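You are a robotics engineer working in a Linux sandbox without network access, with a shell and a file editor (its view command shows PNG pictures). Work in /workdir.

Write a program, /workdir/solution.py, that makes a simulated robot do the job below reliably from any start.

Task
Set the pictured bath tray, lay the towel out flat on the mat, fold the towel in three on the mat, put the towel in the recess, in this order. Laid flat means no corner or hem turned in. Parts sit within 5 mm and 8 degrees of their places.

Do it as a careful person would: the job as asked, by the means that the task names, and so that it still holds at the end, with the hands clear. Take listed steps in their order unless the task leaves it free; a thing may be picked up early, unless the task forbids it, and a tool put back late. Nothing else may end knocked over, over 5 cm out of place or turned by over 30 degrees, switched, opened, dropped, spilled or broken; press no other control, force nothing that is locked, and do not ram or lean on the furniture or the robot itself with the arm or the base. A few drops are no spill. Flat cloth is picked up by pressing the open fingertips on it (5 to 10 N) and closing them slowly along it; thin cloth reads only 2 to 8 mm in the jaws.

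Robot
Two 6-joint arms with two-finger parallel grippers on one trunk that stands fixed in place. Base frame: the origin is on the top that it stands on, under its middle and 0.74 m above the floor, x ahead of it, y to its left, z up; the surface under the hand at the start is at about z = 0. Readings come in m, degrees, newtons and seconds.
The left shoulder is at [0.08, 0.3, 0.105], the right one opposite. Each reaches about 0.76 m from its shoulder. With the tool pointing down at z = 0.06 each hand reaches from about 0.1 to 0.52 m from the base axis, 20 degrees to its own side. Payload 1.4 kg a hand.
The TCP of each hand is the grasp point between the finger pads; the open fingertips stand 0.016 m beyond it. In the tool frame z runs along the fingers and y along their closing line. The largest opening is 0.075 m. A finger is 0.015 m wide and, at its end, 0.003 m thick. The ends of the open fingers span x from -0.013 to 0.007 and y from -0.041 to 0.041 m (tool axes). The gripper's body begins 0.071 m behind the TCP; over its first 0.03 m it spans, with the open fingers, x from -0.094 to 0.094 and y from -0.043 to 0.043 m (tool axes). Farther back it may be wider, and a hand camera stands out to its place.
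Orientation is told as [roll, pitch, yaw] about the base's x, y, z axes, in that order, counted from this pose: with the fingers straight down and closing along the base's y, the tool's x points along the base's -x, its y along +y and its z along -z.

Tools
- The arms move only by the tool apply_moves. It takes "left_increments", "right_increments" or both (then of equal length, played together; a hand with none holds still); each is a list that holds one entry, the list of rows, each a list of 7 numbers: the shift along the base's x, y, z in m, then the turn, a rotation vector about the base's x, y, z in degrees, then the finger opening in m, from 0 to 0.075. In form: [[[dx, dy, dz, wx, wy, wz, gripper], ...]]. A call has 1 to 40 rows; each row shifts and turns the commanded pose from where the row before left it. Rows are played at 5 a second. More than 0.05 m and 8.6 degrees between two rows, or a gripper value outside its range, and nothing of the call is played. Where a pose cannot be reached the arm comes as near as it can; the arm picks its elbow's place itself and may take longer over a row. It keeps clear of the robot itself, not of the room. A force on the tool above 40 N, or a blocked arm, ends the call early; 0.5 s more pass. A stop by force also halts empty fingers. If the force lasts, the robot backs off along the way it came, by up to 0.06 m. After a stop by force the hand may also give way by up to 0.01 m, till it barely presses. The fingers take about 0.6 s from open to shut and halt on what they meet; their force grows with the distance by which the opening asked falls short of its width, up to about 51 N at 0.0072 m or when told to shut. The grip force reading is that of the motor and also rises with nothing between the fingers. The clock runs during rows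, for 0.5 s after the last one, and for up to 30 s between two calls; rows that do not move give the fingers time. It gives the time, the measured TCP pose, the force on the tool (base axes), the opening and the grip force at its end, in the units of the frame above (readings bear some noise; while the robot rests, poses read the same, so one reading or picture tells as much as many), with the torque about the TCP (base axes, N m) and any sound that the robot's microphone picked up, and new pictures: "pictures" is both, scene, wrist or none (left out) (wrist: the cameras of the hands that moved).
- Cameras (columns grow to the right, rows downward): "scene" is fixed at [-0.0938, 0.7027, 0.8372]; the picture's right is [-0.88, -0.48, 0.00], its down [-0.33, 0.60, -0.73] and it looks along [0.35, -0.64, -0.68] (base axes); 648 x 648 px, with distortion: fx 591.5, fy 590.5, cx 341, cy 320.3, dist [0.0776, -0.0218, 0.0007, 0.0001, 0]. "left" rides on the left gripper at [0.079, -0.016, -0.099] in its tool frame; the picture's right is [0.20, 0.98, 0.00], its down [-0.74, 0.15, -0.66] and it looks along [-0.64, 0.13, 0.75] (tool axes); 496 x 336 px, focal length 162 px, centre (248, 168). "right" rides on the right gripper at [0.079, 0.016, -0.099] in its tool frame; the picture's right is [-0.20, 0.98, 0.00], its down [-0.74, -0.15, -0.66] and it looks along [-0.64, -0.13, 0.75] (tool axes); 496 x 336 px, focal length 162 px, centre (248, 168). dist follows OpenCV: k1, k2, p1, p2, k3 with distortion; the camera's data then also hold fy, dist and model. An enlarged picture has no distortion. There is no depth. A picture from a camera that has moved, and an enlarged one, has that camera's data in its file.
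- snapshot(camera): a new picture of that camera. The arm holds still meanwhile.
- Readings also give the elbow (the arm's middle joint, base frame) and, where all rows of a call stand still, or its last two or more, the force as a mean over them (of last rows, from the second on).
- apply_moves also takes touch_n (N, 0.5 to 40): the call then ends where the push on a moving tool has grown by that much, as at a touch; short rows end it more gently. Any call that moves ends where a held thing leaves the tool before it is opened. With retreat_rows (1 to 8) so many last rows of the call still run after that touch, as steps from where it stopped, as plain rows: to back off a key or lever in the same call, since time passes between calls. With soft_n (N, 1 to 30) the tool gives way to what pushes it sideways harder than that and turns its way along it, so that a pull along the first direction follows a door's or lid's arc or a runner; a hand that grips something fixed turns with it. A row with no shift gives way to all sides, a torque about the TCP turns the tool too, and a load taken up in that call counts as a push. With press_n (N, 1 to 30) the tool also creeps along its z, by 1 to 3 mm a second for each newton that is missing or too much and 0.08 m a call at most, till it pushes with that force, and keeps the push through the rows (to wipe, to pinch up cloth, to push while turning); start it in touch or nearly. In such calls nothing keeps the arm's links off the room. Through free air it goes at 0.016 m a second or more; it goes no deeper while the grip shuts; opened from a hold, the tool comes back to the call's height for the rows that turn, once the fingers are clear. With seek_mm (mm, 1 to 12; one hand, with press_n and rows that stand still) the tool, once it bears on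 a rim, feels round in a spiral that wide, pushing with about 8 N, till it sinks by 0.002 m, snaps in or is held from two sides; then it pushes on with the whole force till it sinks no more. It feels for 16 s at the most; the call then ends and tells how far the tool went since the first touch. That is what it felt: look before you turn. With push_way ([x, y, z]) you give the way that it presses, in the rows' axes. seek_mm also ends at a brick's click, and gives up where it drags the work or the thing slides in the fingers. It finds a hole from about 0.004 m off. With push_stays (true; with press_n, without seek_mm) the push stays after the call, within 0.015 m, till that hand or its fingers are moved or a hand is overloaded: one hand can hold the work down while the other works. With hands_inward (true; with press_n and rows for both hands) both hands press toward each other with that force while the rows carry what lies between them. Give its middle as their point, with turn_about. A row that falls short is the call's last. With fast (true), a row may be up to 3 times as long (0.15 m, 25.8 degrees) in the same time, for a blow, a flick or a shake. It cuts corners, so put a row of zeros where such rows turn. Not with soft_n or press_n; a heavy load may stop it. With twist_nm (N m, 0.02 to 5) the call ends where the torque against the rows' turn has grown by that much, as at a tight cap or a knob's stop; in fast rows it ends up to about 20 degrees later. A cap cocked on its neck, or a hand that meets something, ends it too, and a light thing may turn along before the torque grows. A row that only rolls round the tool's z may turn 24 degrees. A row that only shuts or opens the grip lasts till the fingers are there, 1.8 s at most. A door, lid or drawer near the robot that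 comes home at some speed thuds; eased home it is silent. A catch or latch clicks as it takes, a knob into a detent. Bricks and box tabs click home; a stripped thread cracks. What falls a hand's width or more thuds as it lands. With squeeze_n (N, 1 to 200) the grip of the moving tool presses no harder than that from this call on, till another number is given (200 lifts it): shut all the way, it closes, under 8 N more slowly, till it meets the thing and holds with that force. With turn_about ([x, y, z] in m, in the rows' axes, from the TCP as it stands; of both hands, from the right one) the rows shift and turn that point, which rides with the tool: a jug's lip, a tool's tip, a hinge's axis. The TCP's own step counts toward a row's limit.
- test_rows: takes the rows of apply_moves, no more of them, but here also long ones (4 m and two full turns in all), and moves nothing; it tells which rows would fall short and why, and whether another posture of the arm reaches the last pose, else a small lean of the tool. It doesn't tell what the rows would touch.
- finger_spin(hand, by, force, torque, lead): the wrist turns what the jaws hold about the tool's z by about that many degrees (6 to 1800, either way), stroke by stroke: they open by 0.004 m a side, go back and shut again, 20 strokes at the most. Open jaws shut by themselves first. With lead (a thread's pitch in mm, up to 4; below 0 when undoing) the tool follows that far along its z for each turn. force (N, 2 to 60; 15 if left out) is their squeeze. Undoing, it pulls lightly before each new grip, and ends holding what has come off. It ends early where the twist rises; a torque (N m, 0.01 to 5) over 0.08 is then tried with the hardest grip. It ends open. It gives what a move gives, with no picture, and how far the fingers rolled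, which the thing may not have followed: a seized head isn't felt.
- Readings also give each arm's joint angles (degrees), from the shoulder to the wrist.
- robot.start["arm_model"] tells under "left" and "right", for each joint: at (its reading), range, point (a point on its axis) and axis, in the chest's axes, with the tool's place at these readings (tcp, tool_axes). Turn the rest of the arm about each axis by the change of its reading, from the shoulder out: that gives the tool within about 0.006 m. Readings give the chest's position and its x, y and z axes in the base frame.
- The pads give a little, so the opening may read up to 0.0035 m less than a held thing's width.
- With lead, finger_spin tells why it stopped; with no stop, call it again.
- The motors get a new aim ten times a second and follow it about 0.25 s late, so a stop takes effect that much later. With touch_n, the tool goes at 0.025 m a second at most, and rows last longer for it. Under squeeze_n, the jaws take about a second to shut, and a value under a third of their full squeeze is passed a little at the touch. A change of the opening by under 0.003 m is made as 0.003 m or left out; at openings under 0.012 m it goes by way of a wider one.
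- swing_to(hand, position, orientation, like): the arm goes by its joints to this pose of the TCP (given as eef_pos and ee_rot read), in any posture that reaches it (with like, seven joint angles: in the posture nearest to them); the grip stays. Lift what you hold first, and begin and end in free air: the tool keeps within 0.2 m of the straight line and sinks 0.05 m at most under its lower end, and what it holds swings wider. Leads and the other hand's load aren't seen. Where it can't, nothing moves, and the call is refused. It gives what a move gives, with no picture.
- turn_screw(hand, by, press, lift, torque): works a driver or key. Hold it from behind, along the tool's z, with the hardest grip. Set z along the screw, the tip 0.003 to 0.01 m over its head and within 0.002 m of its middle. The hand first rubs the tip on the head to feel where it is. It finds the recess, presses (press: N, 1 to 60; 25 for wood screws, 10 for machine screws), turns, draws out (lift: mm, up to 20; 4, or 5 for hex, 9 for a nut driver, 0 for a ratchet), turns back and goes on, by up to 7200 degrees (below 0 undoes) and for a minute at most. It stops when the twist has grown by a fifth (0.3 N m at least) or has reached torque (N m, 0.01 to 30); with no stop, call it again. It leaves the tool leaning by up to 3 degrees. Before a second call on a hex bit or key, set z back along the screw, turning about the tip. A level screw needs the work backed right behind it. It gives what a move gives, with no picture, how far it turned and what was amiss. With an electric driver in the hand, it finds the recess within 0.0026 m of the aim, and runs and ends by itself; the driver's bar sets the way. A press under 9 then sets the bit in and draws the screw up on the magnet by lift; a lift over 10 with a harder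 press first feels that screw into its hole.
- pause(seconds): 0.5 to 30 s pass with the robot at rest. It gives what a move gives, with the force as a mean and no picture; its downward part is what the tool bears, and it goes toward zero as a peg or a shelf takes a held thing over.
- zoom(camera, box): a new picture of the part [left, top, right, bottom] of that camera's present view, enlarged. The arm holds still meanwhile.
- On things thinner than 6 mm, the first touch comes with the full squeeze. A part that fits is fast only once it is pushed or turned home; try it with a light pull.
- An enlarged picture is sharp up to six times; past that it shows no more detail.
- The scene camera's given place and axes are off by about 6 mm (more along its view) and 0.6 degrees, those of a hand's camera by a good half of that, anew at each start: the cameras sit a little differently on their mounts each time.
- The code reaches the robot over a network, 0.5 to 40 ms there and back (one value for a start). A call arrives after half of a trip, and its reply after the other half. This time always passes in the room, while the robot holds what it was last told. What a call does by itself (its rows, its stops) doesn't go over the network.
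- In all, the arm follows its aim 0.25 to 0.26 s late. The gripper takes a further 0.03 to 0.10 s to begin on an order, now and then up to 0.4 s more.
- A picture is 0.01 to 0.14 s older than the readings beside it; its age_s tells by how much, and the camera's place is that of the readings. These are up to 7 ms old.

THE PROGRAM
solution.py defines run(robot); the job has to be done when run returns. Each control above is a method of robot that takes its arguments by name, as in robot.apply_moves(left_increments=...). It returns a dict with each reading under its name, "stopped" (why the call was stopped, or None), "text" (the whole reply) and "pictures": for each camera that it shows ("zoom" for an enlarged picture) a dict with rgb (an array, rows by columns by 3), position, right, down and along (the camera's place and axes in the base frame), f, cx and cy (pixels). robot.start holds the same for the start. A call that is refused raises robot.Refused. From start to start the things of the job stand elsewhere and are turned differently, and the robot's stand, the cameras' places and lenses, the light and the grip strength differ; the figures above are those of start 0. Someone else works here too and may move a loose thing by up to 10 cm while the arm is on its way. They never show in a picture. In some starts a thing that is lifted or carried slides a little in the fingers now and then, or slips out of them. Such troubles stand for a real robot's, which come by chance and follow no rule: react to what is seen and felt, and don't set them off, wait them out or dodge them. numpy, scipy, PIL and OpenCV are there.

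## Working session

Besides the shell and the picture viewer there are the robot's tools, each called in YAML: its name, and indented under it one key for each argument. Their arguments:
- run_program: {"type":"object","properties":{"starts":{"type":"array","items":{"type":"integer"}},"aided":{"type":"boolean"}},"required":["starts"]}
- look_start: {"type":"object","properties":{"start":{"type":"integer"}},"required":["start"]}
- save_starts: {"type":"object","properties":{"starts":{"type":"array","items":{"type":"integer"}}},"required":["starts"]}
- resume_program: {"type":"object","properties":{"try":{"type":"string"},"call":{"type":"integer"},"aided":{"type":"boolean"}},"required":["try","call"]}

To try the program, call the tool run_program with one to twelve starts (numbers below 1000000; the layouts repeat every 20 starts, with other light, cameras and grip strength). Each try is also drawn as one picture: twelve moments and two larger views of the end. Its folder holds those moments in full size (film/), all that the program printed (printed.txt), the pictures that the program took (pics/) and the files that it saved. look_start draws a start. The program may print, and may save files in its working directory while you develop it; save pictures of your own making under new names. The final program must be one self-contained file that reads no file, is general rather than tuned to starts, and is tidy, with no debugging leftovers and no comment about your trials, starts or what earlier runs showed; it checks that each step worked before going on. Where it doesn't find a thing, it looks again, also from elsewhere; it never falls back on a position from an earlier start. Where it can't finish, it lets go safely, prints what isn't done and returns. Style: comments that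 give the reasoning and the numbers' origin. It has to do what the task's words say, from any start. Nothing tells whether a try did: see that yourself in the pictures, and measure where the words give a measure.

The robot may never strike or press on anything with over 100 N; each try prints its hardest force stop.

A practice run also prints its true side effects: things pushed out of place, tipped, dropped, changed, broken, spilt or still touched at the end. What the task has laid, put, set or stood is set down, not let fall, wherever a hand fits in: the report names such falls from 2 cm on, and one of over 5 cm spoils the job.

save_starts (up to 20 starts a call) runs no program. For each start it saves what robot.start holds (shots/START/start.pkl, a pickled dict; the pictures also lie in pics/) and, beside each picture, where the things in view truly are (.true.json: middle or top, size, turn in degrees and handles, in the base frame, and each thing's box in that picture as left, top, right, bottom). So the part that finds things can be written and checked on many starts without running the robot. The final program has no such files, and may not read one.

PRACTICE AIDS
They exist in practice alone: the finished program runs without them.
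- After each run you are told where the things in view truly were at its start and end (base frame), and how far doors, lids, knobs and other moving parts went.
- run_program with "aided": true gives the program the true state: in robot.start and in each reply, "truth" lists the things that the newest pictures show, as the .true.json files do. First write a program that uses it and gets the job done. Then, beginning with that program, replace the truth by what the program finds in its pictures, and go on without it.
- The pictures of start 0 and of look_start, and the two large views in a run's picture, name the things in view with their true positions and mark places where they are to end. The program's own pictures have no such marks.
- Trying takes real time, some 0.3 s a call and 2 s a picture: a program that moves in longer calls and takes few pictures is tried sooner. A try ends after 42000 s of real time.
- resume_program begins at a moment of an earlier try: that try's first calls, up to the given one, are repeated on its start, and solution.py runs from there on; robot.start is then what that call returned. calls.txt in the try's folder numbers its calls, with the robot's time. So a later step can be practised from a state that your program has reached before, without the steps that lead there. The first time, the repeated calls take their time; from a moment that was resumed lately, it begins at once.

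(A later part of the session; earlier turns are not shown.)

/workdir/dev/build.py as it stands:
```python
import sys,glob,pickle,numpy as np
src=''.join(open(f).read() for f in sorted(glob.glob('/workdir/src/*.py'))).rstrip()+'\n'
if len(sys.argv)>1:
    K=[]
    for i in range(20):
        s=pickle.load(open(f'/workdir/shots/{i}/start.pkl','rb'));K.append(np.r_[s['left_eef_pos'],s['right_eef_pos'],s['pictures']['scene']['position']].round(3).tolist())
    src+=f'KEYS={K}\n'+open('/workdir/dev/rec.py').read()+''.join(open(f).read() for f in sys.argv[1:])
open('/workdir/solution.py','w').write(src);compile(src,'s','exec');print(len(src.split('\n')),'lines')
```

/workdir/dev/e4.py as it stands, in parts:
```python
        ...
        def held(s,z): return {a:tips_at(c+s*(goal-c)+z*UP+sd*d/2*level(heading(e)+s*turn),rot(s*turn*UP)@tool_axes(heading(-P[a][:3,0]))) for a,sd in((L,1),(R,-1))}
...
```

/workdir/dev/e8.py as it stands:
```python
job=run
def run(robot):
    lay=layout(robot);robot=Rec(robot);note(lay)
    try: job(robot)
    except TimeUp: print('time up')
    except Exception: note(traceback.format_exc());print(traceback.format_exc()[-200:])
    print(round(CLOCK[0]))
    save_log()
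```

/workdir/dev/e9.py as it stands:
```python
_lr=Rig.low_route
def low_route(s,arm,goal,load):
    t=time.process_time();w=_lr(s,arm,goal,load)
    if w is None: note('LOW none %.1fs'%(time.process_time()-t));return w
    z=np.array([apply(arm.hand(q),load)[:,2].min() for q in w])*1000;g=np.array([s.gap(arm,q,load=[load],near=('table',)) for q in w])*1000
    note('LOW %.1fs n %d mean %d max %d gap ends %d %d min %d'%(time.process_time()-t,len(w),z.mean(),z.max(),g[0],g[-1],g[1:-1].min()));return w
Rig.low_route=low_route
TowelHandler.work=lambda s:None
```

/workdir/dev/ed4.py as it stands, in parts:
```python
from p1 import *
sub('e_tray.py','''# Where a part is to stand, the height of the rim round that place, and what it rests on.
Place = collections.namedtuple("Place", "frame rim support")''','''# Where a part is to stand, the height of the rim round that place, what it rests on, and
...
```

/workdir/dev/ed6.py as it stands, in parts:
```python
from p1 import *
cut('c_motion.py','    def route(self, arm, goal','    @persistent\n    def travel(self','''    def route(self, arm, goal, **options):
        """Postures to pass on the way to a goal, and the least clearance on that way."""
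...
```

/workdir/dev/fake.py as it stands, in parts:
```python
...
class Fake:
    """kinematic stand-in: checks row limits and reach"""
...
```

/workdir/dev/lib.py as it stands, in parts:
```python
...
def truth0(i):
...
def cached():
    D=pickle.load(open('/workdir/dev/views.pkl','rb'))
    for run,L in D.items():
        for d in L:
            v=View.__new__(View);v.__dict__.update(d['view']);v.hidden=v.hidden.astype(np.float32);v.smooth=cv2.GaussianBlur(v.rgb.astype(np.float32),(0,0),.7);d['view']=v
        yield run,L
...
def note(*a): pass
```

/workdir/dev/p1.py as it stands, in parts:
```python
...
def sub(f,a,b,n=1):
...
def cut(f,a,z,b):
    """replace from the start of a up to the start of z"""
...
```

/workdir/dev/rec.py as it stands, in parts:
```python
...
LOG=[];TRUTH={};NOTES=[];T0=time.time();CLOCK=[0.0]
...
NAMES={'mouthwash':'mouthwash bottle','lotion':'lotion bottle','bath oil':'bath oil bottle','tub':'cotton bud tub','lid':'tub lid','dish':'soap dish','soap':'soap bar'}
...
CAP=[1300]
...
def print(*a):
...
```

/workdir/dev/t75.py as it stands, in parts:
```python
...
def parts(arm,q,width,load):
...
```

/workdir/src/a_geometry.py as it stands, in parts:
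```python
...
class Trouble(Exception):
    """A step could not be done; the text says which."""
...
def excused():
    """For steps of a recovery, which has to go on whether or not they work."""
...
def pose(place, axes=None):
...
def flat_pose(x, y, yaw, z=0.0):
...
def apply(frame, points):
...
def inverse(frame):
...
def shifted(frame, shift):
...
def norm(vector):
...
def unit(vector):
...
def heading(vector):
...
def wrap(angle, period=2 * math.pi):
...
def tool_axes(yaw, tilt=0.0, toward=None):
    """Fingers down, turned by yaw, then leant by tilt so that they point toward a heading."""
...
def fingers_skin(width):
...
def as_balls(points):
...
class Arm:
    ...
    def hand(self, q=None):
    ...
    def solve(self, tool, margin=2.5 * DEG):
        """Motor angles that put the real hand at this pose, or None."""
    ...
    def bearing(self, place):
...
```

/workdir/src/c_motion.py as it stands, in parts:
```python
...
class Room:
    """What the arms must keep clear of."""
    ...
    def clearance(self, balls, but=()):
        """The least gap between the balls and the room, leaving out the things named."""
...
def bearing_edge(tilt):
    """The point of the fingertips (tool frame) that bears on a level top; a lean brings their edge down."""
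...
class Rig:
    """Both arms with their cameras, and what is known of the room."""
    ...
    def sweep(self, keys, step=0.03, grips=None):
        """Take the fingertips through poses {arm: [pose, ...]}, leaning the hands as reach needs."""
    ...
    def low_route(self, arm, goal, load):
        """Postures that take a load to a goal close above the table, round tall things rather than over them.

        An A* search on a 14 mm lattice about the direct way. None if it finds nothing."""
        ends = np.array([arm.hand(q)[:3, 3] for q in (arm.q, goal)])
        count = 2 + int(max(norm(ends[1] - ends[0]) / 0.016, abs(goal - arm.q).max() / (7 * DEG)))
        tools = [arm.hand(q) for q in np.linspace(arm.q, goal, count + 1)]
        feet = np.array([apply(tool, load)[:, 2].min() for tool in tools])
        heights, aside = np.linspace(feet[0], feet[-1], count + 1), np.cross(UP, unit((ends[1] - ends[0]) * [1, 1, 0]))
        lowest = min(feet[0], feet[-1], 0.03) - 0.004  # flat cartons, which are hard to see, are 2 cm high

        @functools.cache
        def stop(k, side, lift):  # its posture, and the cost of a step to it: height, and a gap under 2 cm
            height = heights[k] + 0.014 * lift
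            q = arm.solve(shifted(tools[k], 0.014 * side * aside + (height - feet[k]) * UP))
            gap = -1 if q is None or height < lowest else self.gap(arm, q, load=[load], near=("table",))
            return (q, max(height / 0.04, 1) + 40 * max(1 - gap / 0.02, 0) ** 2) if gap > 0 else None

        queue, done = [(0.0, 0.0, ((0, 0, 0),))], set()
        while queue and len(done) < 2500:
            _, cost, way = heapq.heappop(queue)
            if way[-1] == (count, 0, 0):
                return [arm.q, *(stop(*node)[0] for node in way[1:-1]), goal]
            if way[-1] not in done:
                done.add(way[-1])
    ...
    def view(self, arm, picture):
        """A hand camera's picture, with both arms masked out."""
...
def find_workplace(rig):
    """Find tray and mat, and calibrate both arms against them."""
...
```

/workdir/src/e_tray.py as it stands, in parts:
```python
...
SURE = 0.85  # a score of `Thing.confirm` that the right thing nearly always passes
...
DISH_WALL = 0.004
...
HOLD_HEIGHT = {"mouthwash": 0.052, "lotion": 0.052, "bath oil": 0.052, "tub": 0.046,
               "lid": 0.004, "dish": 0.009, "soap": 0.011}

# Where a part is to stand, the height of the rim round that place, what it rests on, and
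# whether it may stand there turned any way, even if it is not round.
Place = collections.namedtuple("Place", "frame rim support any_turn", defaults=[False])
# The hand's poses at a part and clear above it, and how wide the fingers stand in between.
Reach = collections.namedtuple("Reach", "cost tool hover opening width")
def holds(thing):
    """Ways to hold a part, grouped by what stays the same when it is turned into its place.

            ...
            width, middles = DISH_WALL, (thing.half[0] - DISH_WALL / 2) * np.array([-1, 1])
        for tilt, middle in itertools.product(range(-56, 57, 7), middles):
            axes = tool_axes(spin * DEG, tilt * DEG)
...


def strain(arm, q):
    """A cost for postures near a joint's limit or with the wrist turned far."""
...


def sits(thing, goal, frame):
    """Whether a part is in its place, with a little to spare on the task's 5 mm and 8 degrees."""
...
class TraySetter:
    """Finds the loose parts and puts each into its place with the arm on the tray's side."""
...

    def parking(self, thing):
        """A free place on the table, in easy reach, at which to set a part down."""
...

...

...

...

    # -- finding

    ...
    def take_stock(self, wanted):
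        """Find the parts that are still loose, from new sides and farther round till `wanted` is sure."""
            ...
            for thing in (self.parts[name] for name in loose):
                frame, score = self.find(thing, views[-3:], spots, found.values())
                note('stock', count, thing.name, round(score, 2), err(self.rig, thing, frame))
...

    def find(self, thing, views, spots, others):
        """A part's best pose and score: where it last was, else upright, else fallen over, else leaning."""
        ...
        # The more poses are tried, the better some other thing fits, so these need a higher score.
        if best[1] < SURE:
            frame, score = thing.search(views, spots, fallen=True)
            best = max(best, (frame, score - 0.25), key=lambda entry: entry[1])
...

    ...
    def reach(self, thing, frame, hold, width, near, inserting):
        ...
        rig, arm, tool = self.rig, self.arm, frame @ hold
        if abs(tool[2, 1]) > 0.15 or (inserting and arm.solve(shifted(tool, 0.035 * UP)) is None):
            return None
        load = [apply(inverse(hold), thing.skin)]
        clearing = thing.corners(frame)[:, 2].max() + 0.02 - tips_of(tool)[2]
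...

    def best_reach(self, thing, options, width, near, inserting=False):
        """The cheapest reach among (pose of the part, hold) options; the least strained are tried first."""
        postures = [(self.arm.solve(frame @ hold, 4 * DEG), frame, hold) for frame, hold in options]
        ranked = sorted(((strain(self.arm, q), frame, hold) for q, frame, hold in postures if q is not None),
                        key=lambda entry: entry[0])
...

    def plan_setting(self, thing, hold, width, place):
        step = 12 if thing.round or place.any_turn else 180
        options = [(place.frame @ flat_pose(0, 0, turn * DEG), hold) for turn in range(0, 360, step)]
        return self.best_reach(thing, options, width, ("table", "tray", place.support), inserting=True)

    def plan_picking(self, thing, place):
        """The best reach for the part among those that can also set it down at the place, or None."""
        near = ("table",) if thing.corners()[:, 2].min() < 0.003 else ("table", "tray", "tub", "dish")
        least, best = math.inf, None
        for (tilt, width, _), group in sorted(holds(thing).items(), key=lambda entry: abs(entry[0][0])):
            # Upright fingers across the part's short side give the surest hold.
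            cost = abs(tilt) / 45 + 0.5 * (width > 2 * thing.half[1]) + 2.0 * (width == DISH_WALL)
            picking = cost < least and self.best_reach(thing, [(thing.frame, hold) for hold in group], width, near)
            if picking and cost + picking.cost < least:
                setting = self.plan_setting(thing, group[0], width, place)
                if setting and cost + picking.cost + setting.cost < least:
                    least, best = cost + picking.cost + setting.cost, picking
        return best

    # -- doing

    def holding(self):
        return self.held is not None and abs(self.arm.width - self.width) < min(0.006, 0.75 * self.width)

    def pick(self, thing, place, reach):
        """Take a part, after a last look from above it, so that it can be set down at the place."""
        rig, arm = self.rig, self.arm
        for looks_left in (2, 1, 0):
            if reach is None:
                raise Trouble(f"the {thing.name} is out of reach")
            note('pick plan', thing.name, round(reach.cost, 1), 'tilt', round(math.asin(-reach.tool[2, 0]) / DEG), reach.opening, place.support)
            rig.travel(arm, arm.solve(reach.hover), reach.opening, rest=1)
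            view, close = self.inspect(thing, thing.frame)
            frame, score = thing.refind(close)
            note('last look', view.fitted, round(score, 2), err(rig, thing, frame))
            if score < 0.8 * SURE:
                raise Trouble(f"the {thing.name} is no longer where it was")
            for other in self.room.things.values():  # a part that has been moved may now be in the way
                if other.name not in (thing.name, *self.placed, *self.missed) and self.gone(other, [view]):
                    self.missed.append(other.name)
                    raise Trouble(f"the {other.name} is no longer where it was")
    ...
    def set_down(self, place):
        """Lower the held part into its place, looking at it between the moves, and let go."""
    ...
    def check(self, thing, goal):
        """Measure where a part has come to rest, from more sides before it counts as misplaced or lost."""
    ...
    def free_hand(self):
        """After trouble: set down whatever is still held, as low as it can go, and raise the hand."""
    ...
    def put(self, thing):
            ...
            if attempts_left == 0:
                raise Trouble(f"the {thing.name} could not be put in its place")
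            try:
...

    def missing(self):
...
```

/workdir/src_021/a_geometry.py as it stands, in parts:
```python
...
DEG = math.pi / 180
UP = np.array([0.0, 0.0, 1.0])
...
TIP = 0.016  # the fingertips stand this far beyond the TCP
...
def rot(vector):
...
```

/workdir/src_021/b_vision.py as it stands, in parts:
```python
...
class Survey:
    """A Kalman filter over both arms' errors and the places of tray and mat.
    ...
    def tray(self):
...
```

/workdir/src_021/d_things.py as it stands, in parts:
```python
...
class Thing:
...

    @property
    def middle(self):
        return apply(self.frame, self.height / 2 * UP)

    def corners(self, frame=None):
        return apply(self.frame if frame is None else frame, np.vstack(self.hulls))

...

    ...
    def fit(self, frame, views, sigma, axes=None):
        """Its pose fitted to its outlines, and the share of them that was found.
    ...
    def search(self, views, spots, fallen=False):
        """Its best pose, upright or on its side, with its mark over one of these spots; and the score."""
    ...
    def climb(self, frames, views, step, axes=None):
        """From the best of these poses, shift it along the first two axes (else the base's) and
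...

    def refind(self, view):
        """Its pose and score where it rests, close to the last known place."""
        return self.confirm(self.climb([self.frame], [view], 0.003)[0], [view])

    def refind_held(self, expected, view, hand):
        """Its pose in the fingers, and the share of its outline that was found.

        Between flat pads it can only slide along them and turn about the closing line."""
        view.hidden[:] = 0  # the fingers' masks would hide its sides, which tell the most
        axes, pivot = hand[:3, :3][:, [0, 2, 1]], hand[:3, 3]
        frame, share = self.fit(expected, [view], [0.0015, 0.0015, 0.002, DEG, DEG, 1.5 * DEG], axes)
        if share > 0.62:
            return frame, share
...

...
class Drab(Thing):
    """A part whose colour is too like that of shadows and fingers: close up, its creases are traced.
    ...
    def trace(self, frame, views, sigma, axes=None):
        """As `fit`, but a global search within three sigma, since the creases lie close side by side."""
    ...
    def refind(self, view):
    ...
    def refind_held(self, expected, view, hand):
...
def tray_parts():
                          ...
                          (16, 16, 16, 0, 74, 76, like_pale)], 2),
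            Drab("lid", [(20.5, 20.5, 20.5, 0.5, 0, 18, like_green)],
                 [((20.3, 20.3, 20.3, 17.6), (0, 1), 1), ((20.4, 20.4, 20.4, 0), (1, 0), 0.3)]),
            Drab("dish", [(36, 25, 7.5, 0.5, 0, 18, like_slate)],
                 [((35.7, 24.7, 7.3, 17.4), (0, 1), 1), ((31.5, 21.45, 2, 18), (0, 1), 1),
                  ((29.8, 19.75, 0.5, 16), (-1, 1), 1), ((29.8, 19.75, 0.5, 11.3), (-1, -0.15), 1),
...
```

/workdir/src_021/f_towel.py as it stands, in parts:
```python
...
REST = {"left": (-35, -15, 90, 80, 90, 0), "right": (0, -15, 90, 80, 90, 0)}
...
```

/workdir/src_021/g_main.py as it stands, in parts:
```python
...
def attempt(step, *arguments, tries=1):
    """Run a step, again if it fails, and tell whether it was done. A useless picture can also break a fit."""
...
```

```bash
cd /workdir/dev; cat > /tmp/p.py <<'E'
import sys;sys.path.insert(0,'/workdir/dev')
from p1 import *
# search backward
cut('c_motion.py','''        An A* search on a 14 mm''','''        feet = np.array([apply(tool, load)''','''        An A* search on a 14 mm lattice about the direct way, backward, since the goal is the tighter
        end. None if it finds nothing."""
        ends = np.array([arm.hand(q)[:3, 3] for q in (goal, arm.q)])
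        count = 2 + int(max(norm(ends[1] - ends[0]) / 0.016, abs(goal - arm.q).max() / (7 * DEG)))
        tools = [arm.hand(q) for q in np.linspace(goal, arm.q, count + 1)]
''')
sub('c_motion.py','for node in way[1:-1]), goal]','for node in way[-2:0:-1]), goal]')
# lid
cut('d_things.py','''            Drab("lid"''','''            Drab("dish"''','''            Drab("lid", [(20.5, 20.5, 20.5, 0.5, 0, 18, like_green)],
                 [((19.9, 19.9, 19.9, 17.6), (0, 1), 1.95), ((20, 20, 20, 0), (1, 0), 0.6),
                  ((20, 20, 20, 0), (0, -1), 1.95), ((18, 18, 18, 0), (0, -1), 1.95)]),
''')
cut('d_things.py','''    def refind(self, view):
        frame, share = max((self.trace''','''    def refind_held(self, expected, view, hand):
        swing''','''    def refind(self, view):
        sigma, flip = [0.004, 0.004, 0.001, 0.003, 0.003, 5 * DEG], pose(self.height * UP, np.diag([1.0, -1.0, -1.0]))
        top_shows = apply(inverse(self.frame), view.eye)[2] > self.height / 2
        start = self.frame if top_shows or not self.round else self.frame @ flip
        frame, share = max((self.trace(frame, [view], sigma) for frame in (start, self.climb([start], [view], 0.003)[0])),
                           key=lambda fit: fit[1])
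        if self.round:  # the lid's open side shows two rims for the top's one, which makes 1.8 times the score
            flipped, more = self.trace(frame @ flip, [view], sigma)
            frame = flipped if more > 1.35 * share else frame
        return frame, 2 * share

''')
sub('d_things.py','''    def corners(self, frame=None):''','''    @property
    def face(self):
        """The tilt of the side that it lies on: none, a quarter turn or a half."""
        return 90 * DEG * round(math.acos(np.clip(self.frame[2, 2], -1, 1)) / (90 * DEG))

    def corners(self, frame=None):''')
f='e_tray.py'
cut(f,'''# Where a part is to stand''','''# The hand's poses''','''# Where a part is to stand, the height of the rim round that place, what it rests on, and
# whether it may be turned any way about the vertical there.
Place = collections.namedtuple("Place", "frame rim support any_turn", defaults=[False])
''')
cut(f,'''        for tilt, middle in itertools.product(range(-56''','''def strain(''','''        for tilt, middle in itertools.product(range(-175, 176, 7), middles):
            axes = tool_axes(spin * DEG, tilt * DEG)
            height, pad = HOLD_HEIGHT[thing.name], [0, 0, 0] if thing.height > 0.04 else bearing_edge(tilt * DEG)
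            if abs(tilt) > 56:  # for a part that has fallen over: the fingertips just past its middle
                height, pad = 0.4 * thing.height, [0, 0, TIP - 0.004]
            if abs(tilt) <= 56 or width != DISH_WALL:
                hold = pose([middle, 0, height] - axes @ pad, axes)
                groups.setdefault((tilt, width, np.sign(middle * axes[0, 1])), []).append(hold)
    return groups


def from_above(tool):
    """Whether the fingers close level and lean by 60 degrees at most."""
    return abs(tool[2, 1]) < 0.15 and tool[2, 2] < -0.5


''')
cut(f,'''    def parking(self, thing):''','''    # -- finding''','''    def parking(self, thing, tilt=0.0, turn=None):
        """A free place on the table, in easy reach, at which to set a part down with this tilt."""
        spots = self.spots(wide=False)[::7]
        spots = spots[abs(np.linalg.norm(spots - self.arm.foot, axis=1) - 0.33) < 0.07]

        def worth(spot):  # 8 cm of room are enough; beyond that, near the tray is better
            room = self.room.clearance(as_balls([spot + 0.01 * UP]), ("table", thing.name))
            return min(room, 0.08) - 0.05 * norm(spot - self.rig.survey.tray[:3, 3])

        spot = max(spots, key=worth)
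        frame = flat_pose(*spot[:2], self.arm.bearing(spot) + (turn or 0.0)) @ pose([0, 0, 0], rot([tilt, 0, 0]))
        frame = frame @ pose(-thing.height / 2 * UP)
        frame[2, 3] -= thing.corners(frame)[:, 2].min()
        return Place(frame, frame[2, 3], "table", turn is None and (tilt > 0 or not thing.round))

''')
sub(f,'''frame, score = self.find(thing, views[-3:], spots, found.values())''','''handled = thing is wanted and thing.frame is not None
                frame, score = self.find(thing, views[-3:], spots, found.values(), handled)''')
sub(f,'''    def find(self, thing, views, spots, others):''','''    def find(self, thing, views, spots, others, handled):''')
sub(f,'''        if best[1] < SURE:
            frame, score = thing.search(views, spots, fallen=True)''','''        if best[1] < SURE + 0.4 * handled:
            frame, score = thing.search(views, spots, fallen=True)''')
sub(f,'''        if abs(tool[2, 1]) > 0.15 or (inserting and arm.solve(shifted(tool, 0.035 * UP)) is None):
            return None
''','''        if not inserting:  # the fingertips stay above the table
            tool = shifted(tool, max(0.002 - apply(tool, fingers_skin(width))[:, 2].min(), 0) * UP)
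        elif arm.solve(shifted(tool, 0.035 * UP)) is None:
            return None
''')
sub(f,'''frame, hold) for frame, hold in options]''','''frame, hold)
                    for frame, hold in options if from_above(frame @ hold)]''')
cut(f,'''    def plan_setting(self''','''    # -- doing''','''    def plan_setting(self, thing, hold, width, place):
        middle = apply(place.frame, thing.height / 2 * UP)
        options = [(pose(middle, rot(turn * DEG * UP)) @ shifted(place.frame, -middle) @ flat_pose(0, 0, spin * DEG), hold)
                   for turn in range(0, 360, 12 if place.any_turn else 360)
                   for spin in range(0, 360, 12 if thing.round else 180)]
        return self.best_reach(thing, options, width, ("table", "tray", place.support), inserting=True)

    def plan_picking(self, thing, place):
        """The best reach for the part among those that can also set it down at the place, or None."""
        near = ("table",) if thing.corners()[:, 2].min() < 0.003 else ("table", "tray", "tub", "dish")
        choices, least, best = [], math.inf, None
        for (tilt, width, _), group in holds(thing).items():
            # Upright fingers across the part's short side give the surest hold.
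            leans = [abs(abs(tilt) * DEG - math.acos(np.clip(frame[2, 2], -1, 1))) for frame in (thing.frame, place.frame)]
            cost = sum(leans) / (90 * DEG) + 0.5 * (width > 2 * thing.half[1]) + 2.0 * (width == DISH_WALL)
            # A camera that sees lid or dish nearly edge-on cannot tell their distance well enough to fit them.
            edge_on = tilt > 30 and isinstance(thing, Drab) and place.support != "table"
            if max(leans) < 60 * DEG and not edge_on:
                choices.append((cost, width, group))
        for cost, width, group in sorted(choices, key=lambda choice: choice[0]):
            picking = cost < least and self.best_reach(thing, [(thing.frame, hold) for hold in group], width, near)
            if picking and cost + picking.cost < least:
                setting = self.plan_setting(thing, group[0], width, place)
                if setting and cost + picking.cost + setting.cost < least:
                    least, best = cost + picking.cost + setting.cost, picking
        return best

    def stopovers(self, thing, place):
        """Places to park a part at, on its present side, from which it can be taken on to this place; best first."""
        parked, options = copy.copy(thing), []
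        for turn in range(0, 360 if thing.face == 90 * DEG else 30 if thing.round else 180, 30):
            stop = self.parking(thing, thing.face, turn * DEG)
            parked.frame = stop.frame
            if onward := self.plan_picking(parked, place):
                options.append((onward.cost, stop))
        return [stop for _, stop in sorted(options, key=lambda option: option[0])]

    def plan(self, thing):
        """Where a part goes next and the reach for it: its own place if one hold suits both ends, else the table.

        A fallen part is put down there leaning half as far as its next side allows, and tips onto that."""
        places, tipping = [self.seat(thing)], math.atan2(thing.half[1], thing.height / 2)
        if thing.face:
            places.append(self.parking(thing, tipping / 2 if thing.face == 90 * DEG else 135 * DEG - tipping / 2))
        for place in places:
            if reach := self.plan_picking(thing, place):
                return place, reach
        if self.plan_picking(thing, self.parking(thing, thing.face)):
            for place in self.stopovers(thing, places[-1]):
                if reach := self.plan_picking(thing, place):
                    return place, reach
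        raise Trouble(f"the {thing.name} is out of reach")

''')
cut(f,'''    def pick(self, thing, place, reach):''','''            note('pick plan\'''','''    def pick(self, thing):
        """Take a part, after a last look from above it. Returns the place at which it is to be set down."""
        rig, arm = self.rig, self.arm
        for looks_left in (2, 1, 0):
            place, reach = self.plan(thing)
''')
sub(f,"reach.opening, place.support)\n","reach.opening, place.support, 'face', round(thing.face / DEG), 'to', round(math.acos(min(1, place.frame[2, 2])) / DEG))\n")
cut(f,'''            change, thing.frame = frame @''','''        self.tried.append''','''            change, thing.frame = frame @ inverse(thing.frame), frame
            if thing.round and abs(frame[2, 2]) > 0.9 < change[2, 2]:  # its turn means nothing
                change = pose(frame[:3, 3] - (inverse(change) @ frame)[:3, 3])
            tool, hover = change @ reach.tool, change @ reach.hover
            if from_above(tool) and (norm(tool[:3, 3] - reach.tool[:3, 3]) < 0.012 or not looks_left):
                break
        else:
            raise Trouble(f"it is not clear how the {thing.name} lies")
''')
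sub(f,'''tool[2, 3])))}, step=0.02)
''','''tool[2, 3])))}, step=0.02)
        return place
''')
sub(f,'''and thing.frame[2, 2] > math.cos(7 * DEG):
                rig.slide''','''and thing.frame[:3, 2] @ goal[:3, 2] > math.cos(7 * DEG):
                rig.slide''')
sub(f,'''((0, 0), (0, 0), (1, 0), (-1, 0), (0, 1), (0, -1))]''','''((0, 0), (0, 0), (1, 0), (-1, 0), (0, 1), (0, -1), (2, 0), (-2, 0))]''')
sub(f,'''        for _ in range(24):
            if reach is None''','''        for _ in range(30):
            if reach is None''')
cut(f,'''        if self.holding():
            skin = apply(arm.hand() @ self.grasp''','''        opening = max(arm.grip''','''        if thing:  # if it has slipped out, it is looked for below the hand first
            skin = apply(arm.hand() @ self.grasp, thing.skin)
            drop = next(z for z in np.arange(0, 1, 0.002) if self.room.clearance(as_balls(skin - z * UP)) < 0.001)
            thing.frame = shifted(arm.hand() @ self.grasp, -drop * UP)
            if self.holding():
                with excused():
                    rig.sweep({arm: [shifted(arm.hand(), -drop * UP)]}, step=0.01)
''')
cut(f,'''        for attempts_left in range(6, -1, -1):''','''            except Trouble as trouble:''','''        for attempts_left in range(8, -1, -1):
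            seat = self.seat(thing)
            if thing.name not in self.room.things:
                self.take_stock(thing)
            if sits(thing, seat.frame, thing.frame):
                return self.placed.append(thing.name)
            if attempts_left == 0:
                raise Trouble(f"the {thing.name} could not be put in its place")
            try:
                place = self.pick(thing)
                self.set_down(place)
                if place.frame[2, 2] > 0.999:  # else it tips or rolls, and has to be found anew
                    self.check(thing, thing.frame if place.support == "table" else place.frame)
''')
E
python3 /tmp/p.py; cat > t88.py <<'E'
from fake import *
import lib,types
i=int(sys.argv[1]);rig=Rig(Fake(i));T=truth0(i);rec=np.array(T['recess']['top'][:2])
rig.survey=Survey(rig.arms,np.r_[rec+[0,-.049],0],np.r_[rec+[.005,.271],0]);rig.room=Room(rig.survey);rig.left.q=np.radians(REST['left'])
S=TraySetter(rig);rng=np.random.default_rng(i)
for nm in sys.argv[2:]:
    nm,face=nm.split(':');th=S.parts[nm];S.placed=[];rig.room.things={}
    for o in S.parts.values():
        if o is th: break
        o.frame=S.seat(o).frame;S.placed.append(o.name);rig.room.things[o.name]=o
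    for n in range(5):
        f=flat_pose(rng.uniform(.15,.55),rng.uniform(-.56,-.41),rng.uniform(0,6.3))@pose([0,0,0],rot([int(face)*DEG,0,0]));f[2,3]-=th.corners(f)[:,2].min();th.frame=f;out=[];t=time.process_time()
        out.append('r %.2f ax %d'%(norm(th.middle[:2]-S.arm.foot[:2]),wrap(heading(f[:3,0])-S.arm.bearing(th.middle),math.pi)/DEG))
        for step in range(5):
            rig.room.things[nm]=th
            try: place,reach=S.plan(th)
            except Trouble as e: out.append('OUT');break
            hold=inverse(th.frame)@reach.tool;st=S.plan_setting(th,hold,reach.width,place)
            out.append('%s/%d lean %d>%s'%(place.support,math.acos(min(1,place.frame[2,2]))/DEG,math.asin(-reach.tool[2,0])/DEG,st and int(math.asin(-st.tool[2,0])/DEG)))
            if place.support!='table' or st is None: break
            g=st.tool@inverse(hold);th.frame=g;tilt=math.acos(np.clip(g[2,2],-1,1));ax=unit(np.cross(UP,g[:3,2]))
            g=pose(th.middle,rot(ax*(th.face-tilt)))@shifted(g,-th.middle);g[2,3]-=th.corners(g)[:,2].min();th.frame=g
        print(nm,face,' | '.join(out),'%.0fs'%(time.process_time()-t))
E
export OMP_NUM_THREADS=1; timeout 550 python3 t88.py 0 soap:90 lid:90 lid:180 > /tmp/a.txt 2>&1 & timeout 550 python3 t88.py 0 lotion:90 tub:90 dish:90 > /tmp/b.txt 2>&1; wait; cat /tmp/a.txt /tmp/b.txt
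```

```text
soap 90 r 0.42 ax 48 | table/90 lean 7>7 | table/29 lean -12>47 | dish/0 lean 0>0 44s
soap 90 r 0.17 ax 27 | table/29 lean -20>40 | dish/0 lean 0>0 4s
soap 90 r 0.36 ax 39 | table/90 lean -1>-1 | table/29 lean 33>-26 | dish/0 lean 0>0 41s
soap 90 r 0.49 ax 18 | table/90 lean 22>22 | table/29 lean -12>47 | dish/0 lean 0>0 47s
soap 90 r 0.49 ax -65 | table/29 lean 41>-19 | dish/0 lean 0>0 3s
lid 90 r 0.20 ax 53 | tub/0 lean 33>-56 1s
lid 90 r 0.29 ax 54 | table/33 lean -12>43 | tub/0 lean 7>7 5s
lid 90 r 0.20 ax -77 | table/33 lean 12>-43 | tub/0 lean 7>7 7s
lid 90 r 0.40 ax 32 | table/33 lean -12>43 | tub/0 lean 7>7 6s
lid 90 r 0.50 ax 72 | tub/0 lean 33>-56 1s
lid 180 r 0.42 ax 77 | table/101 lean 40>-37 | tub/0 lean 33>-55 13s
lid 180 r 0.42 ax -42 | table/101 lean 39>-37 | tub/0 lean 33>-55 12s
lid 180 r 0.31 ax 1 | table/101 lean -33>44 | table/33 lean -5>50 | tub/0 lean 6>6 22s
lid 180 r 0.29 ax -27 | table/101 lean -33>44 | table/33 lean -5>50 | tub/0 lean 7>6 21s
lid 180 r 0.39 ax -6 | table/101 lean 40>-37 | tub/0 lean 33>-55 12s
lotion 90 r 0.44 ax 51 | table/90 lean 7>7 | tray/0 lean -33>56 62s
lotion 90 r 0.19 ax 36 | tray/0 lean -33>56 1s
lotion 90 r 0.34 ax 34 | tray/0 lean 33>-55 1s
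lotion 90 r 0.50 ax 22 | table/90 lean 5>5 | tray/0 lean 33>-55 64s
lotion 90 r 0.46 ax -63 | tray/0 lean 40>-49 1s
tub 90 r 0.18 ax 47 | OUT 5s
tub 90 r 0.32 ax 57 | table/90 lean 0>0 | tray/0 lean -33>56 106s
tub 90 r 0.17 ax -74 | table/90 lean 0>0 | tray/0 lean 33>-56 53s
tub 90 r 0.41 ax 35 | table/90 lean -14>-14 | tray/0 lean 33>-55 69s
tub 90 r 0.47 ax 71 | tray/0 lean 33>-56 1s
dish 90 r 0.43 ax 77 | OUT 0s
dish 90 r 0.43 ax -43 | OUT 0s
dish 90 r 0.31 ax 2 | table/35 lean -33>20 | tray/0 lean 0>0 2s
dish 90 r 0.30 ax -28 | OUT 0s
dish 90 r 0.39 ax -7 | table/35 lean -33>20 | tray/0 lean 0>0 2s
```

```bash
cd /workdir/dev; cat > e10.py <<'E'
_rng=np.random.default_rng(int(time.time()*1000)%100000);_S=[None];_dropped=set();_cut=[False]
_init=TraySetter.__init__
def init(s,rig): _init(s,rig);_S[0]=s
TraySetter.__init__=init
_carry=Rig.carry;_move=Rig.move
def carry(s,arm,goal,load):
    nm=_S[0].held.name;_cut[0]=nm not in _dropped;_dropped.add(nm)
    try: return _carry(s,arm,goal,load)
    finally: _cut[0]=False
def move(s,paths,grips=None,rest=0,**o):
    if not _cut[0]: return _move(s,paths,grips,rest,**o)
    _cut[0]=False;S=_S[0];arm=S.arm;p=paths[arm];n=int(_rng.integers(4,max(5,min(len(p),39))+1))
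    _move(s,{arm:p[:n]},{arm:[0.0]*(n-3)+[min(.075,S.width+.008)]*3},1)
    at=arm.hand(p[min(n-2,len(p)-1)])@S.grasp;S.width=S.width+.02 if S.width<.05 else S.width-.02
    note('DROP',S.held.name,'%d/%d'%(n,len(p)),(at[:3,3]*1000).round());raise Trouble('forced')
Rig.carry=carry;Rig.move=move
_stock=TraySetter.take_stock
def take_stock(s,wanted):
    try: return _stock(s,wanted)
    finally: t=TRUTH.get(NAMES[wanted.name],{});note('LIES',wanted.name,t.get('centre'),t.get('tilt'),t.get('yaw'),'age',len(LOG)-t.get('seen',0))
TraySetter.take_stock=take_stock
def job(robot):
    rig=Rig(robot);find_workplace(rig);setter=TraySetter(rig)
    attempt(calibrate_over, rig, setter.arm, rig.survey.tray, (-0.14, 0.15), (-0.09, 0.1), tries=2)
    for thing in setter.missing():
        if not attempt(setter.put, thing): setter.free_hand()
    attempt(setter.review);note('TRAY DONE',setter.placed);print([t.name for t in setter.missing()])
CAP[0]=1100
E
python3 dry.py 3 /workdir/dev/e8.py /workdir/dev/e9.py /workdir/dev/fakeitems.py 2>&1 | grep "LOW\|TROUBLE\|Error\|cpu\|line\|UNREA\|plan" | cut -c1-150;  cd ..; python3 dev/build.py dev/e8.py dev/e9.py dev/e10.py
```

```text
[18 33s] pick plan mouthwash 0.1 tilt 14 0.06 tray face 0 to 0
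[27 42s] LOW 1.8s n 32 mean 41 max 54 gap ends 43 16 min 17
[41 54s] pick plan lotion 0.4 tilt 49 0.06 tray face 0 to 0
[50 64s] LOW 1.4s n 18 mean 48 max 68 gap ends 22 16 min 18
[64 74s] pick plan bath oil 0.0 tilt 21 0.06 tray face 0 to 0
[73 81s] LOW 0.4s n 14 mean 47 max 54 gap ends 58 16 min 22
[87 90s] pick plan tub 0.0 tilt 7 0.07 tray face 0 to 0
[96 99s] LOW 0.5s n 18 mean 43 max 54 gap ends 54 16 min 19
[110 109s] pick plan lid 0.0 tilt 7 0.07100000000000001 tub face 0 to 0
[119 116s] LOW 1.6s n 15 mean 72 max 118 gap ends 40 16 min 20
[133 126s] pick plan dish 0.0 tilt 0 0.075 tray face 0 to 0
[142 133s] LOW 0.6s n 15 mean 50 max 54 gap ends 37 16 min 21
[156 143s] pick plan soap 0.1 tilt 0 0.065 dish face 0 to 0
[165 151s] LOW 0.8s n 16 mean 53 max 64 gap ends 45 16 min 19
cpu 32.148551183
3050 lines
```

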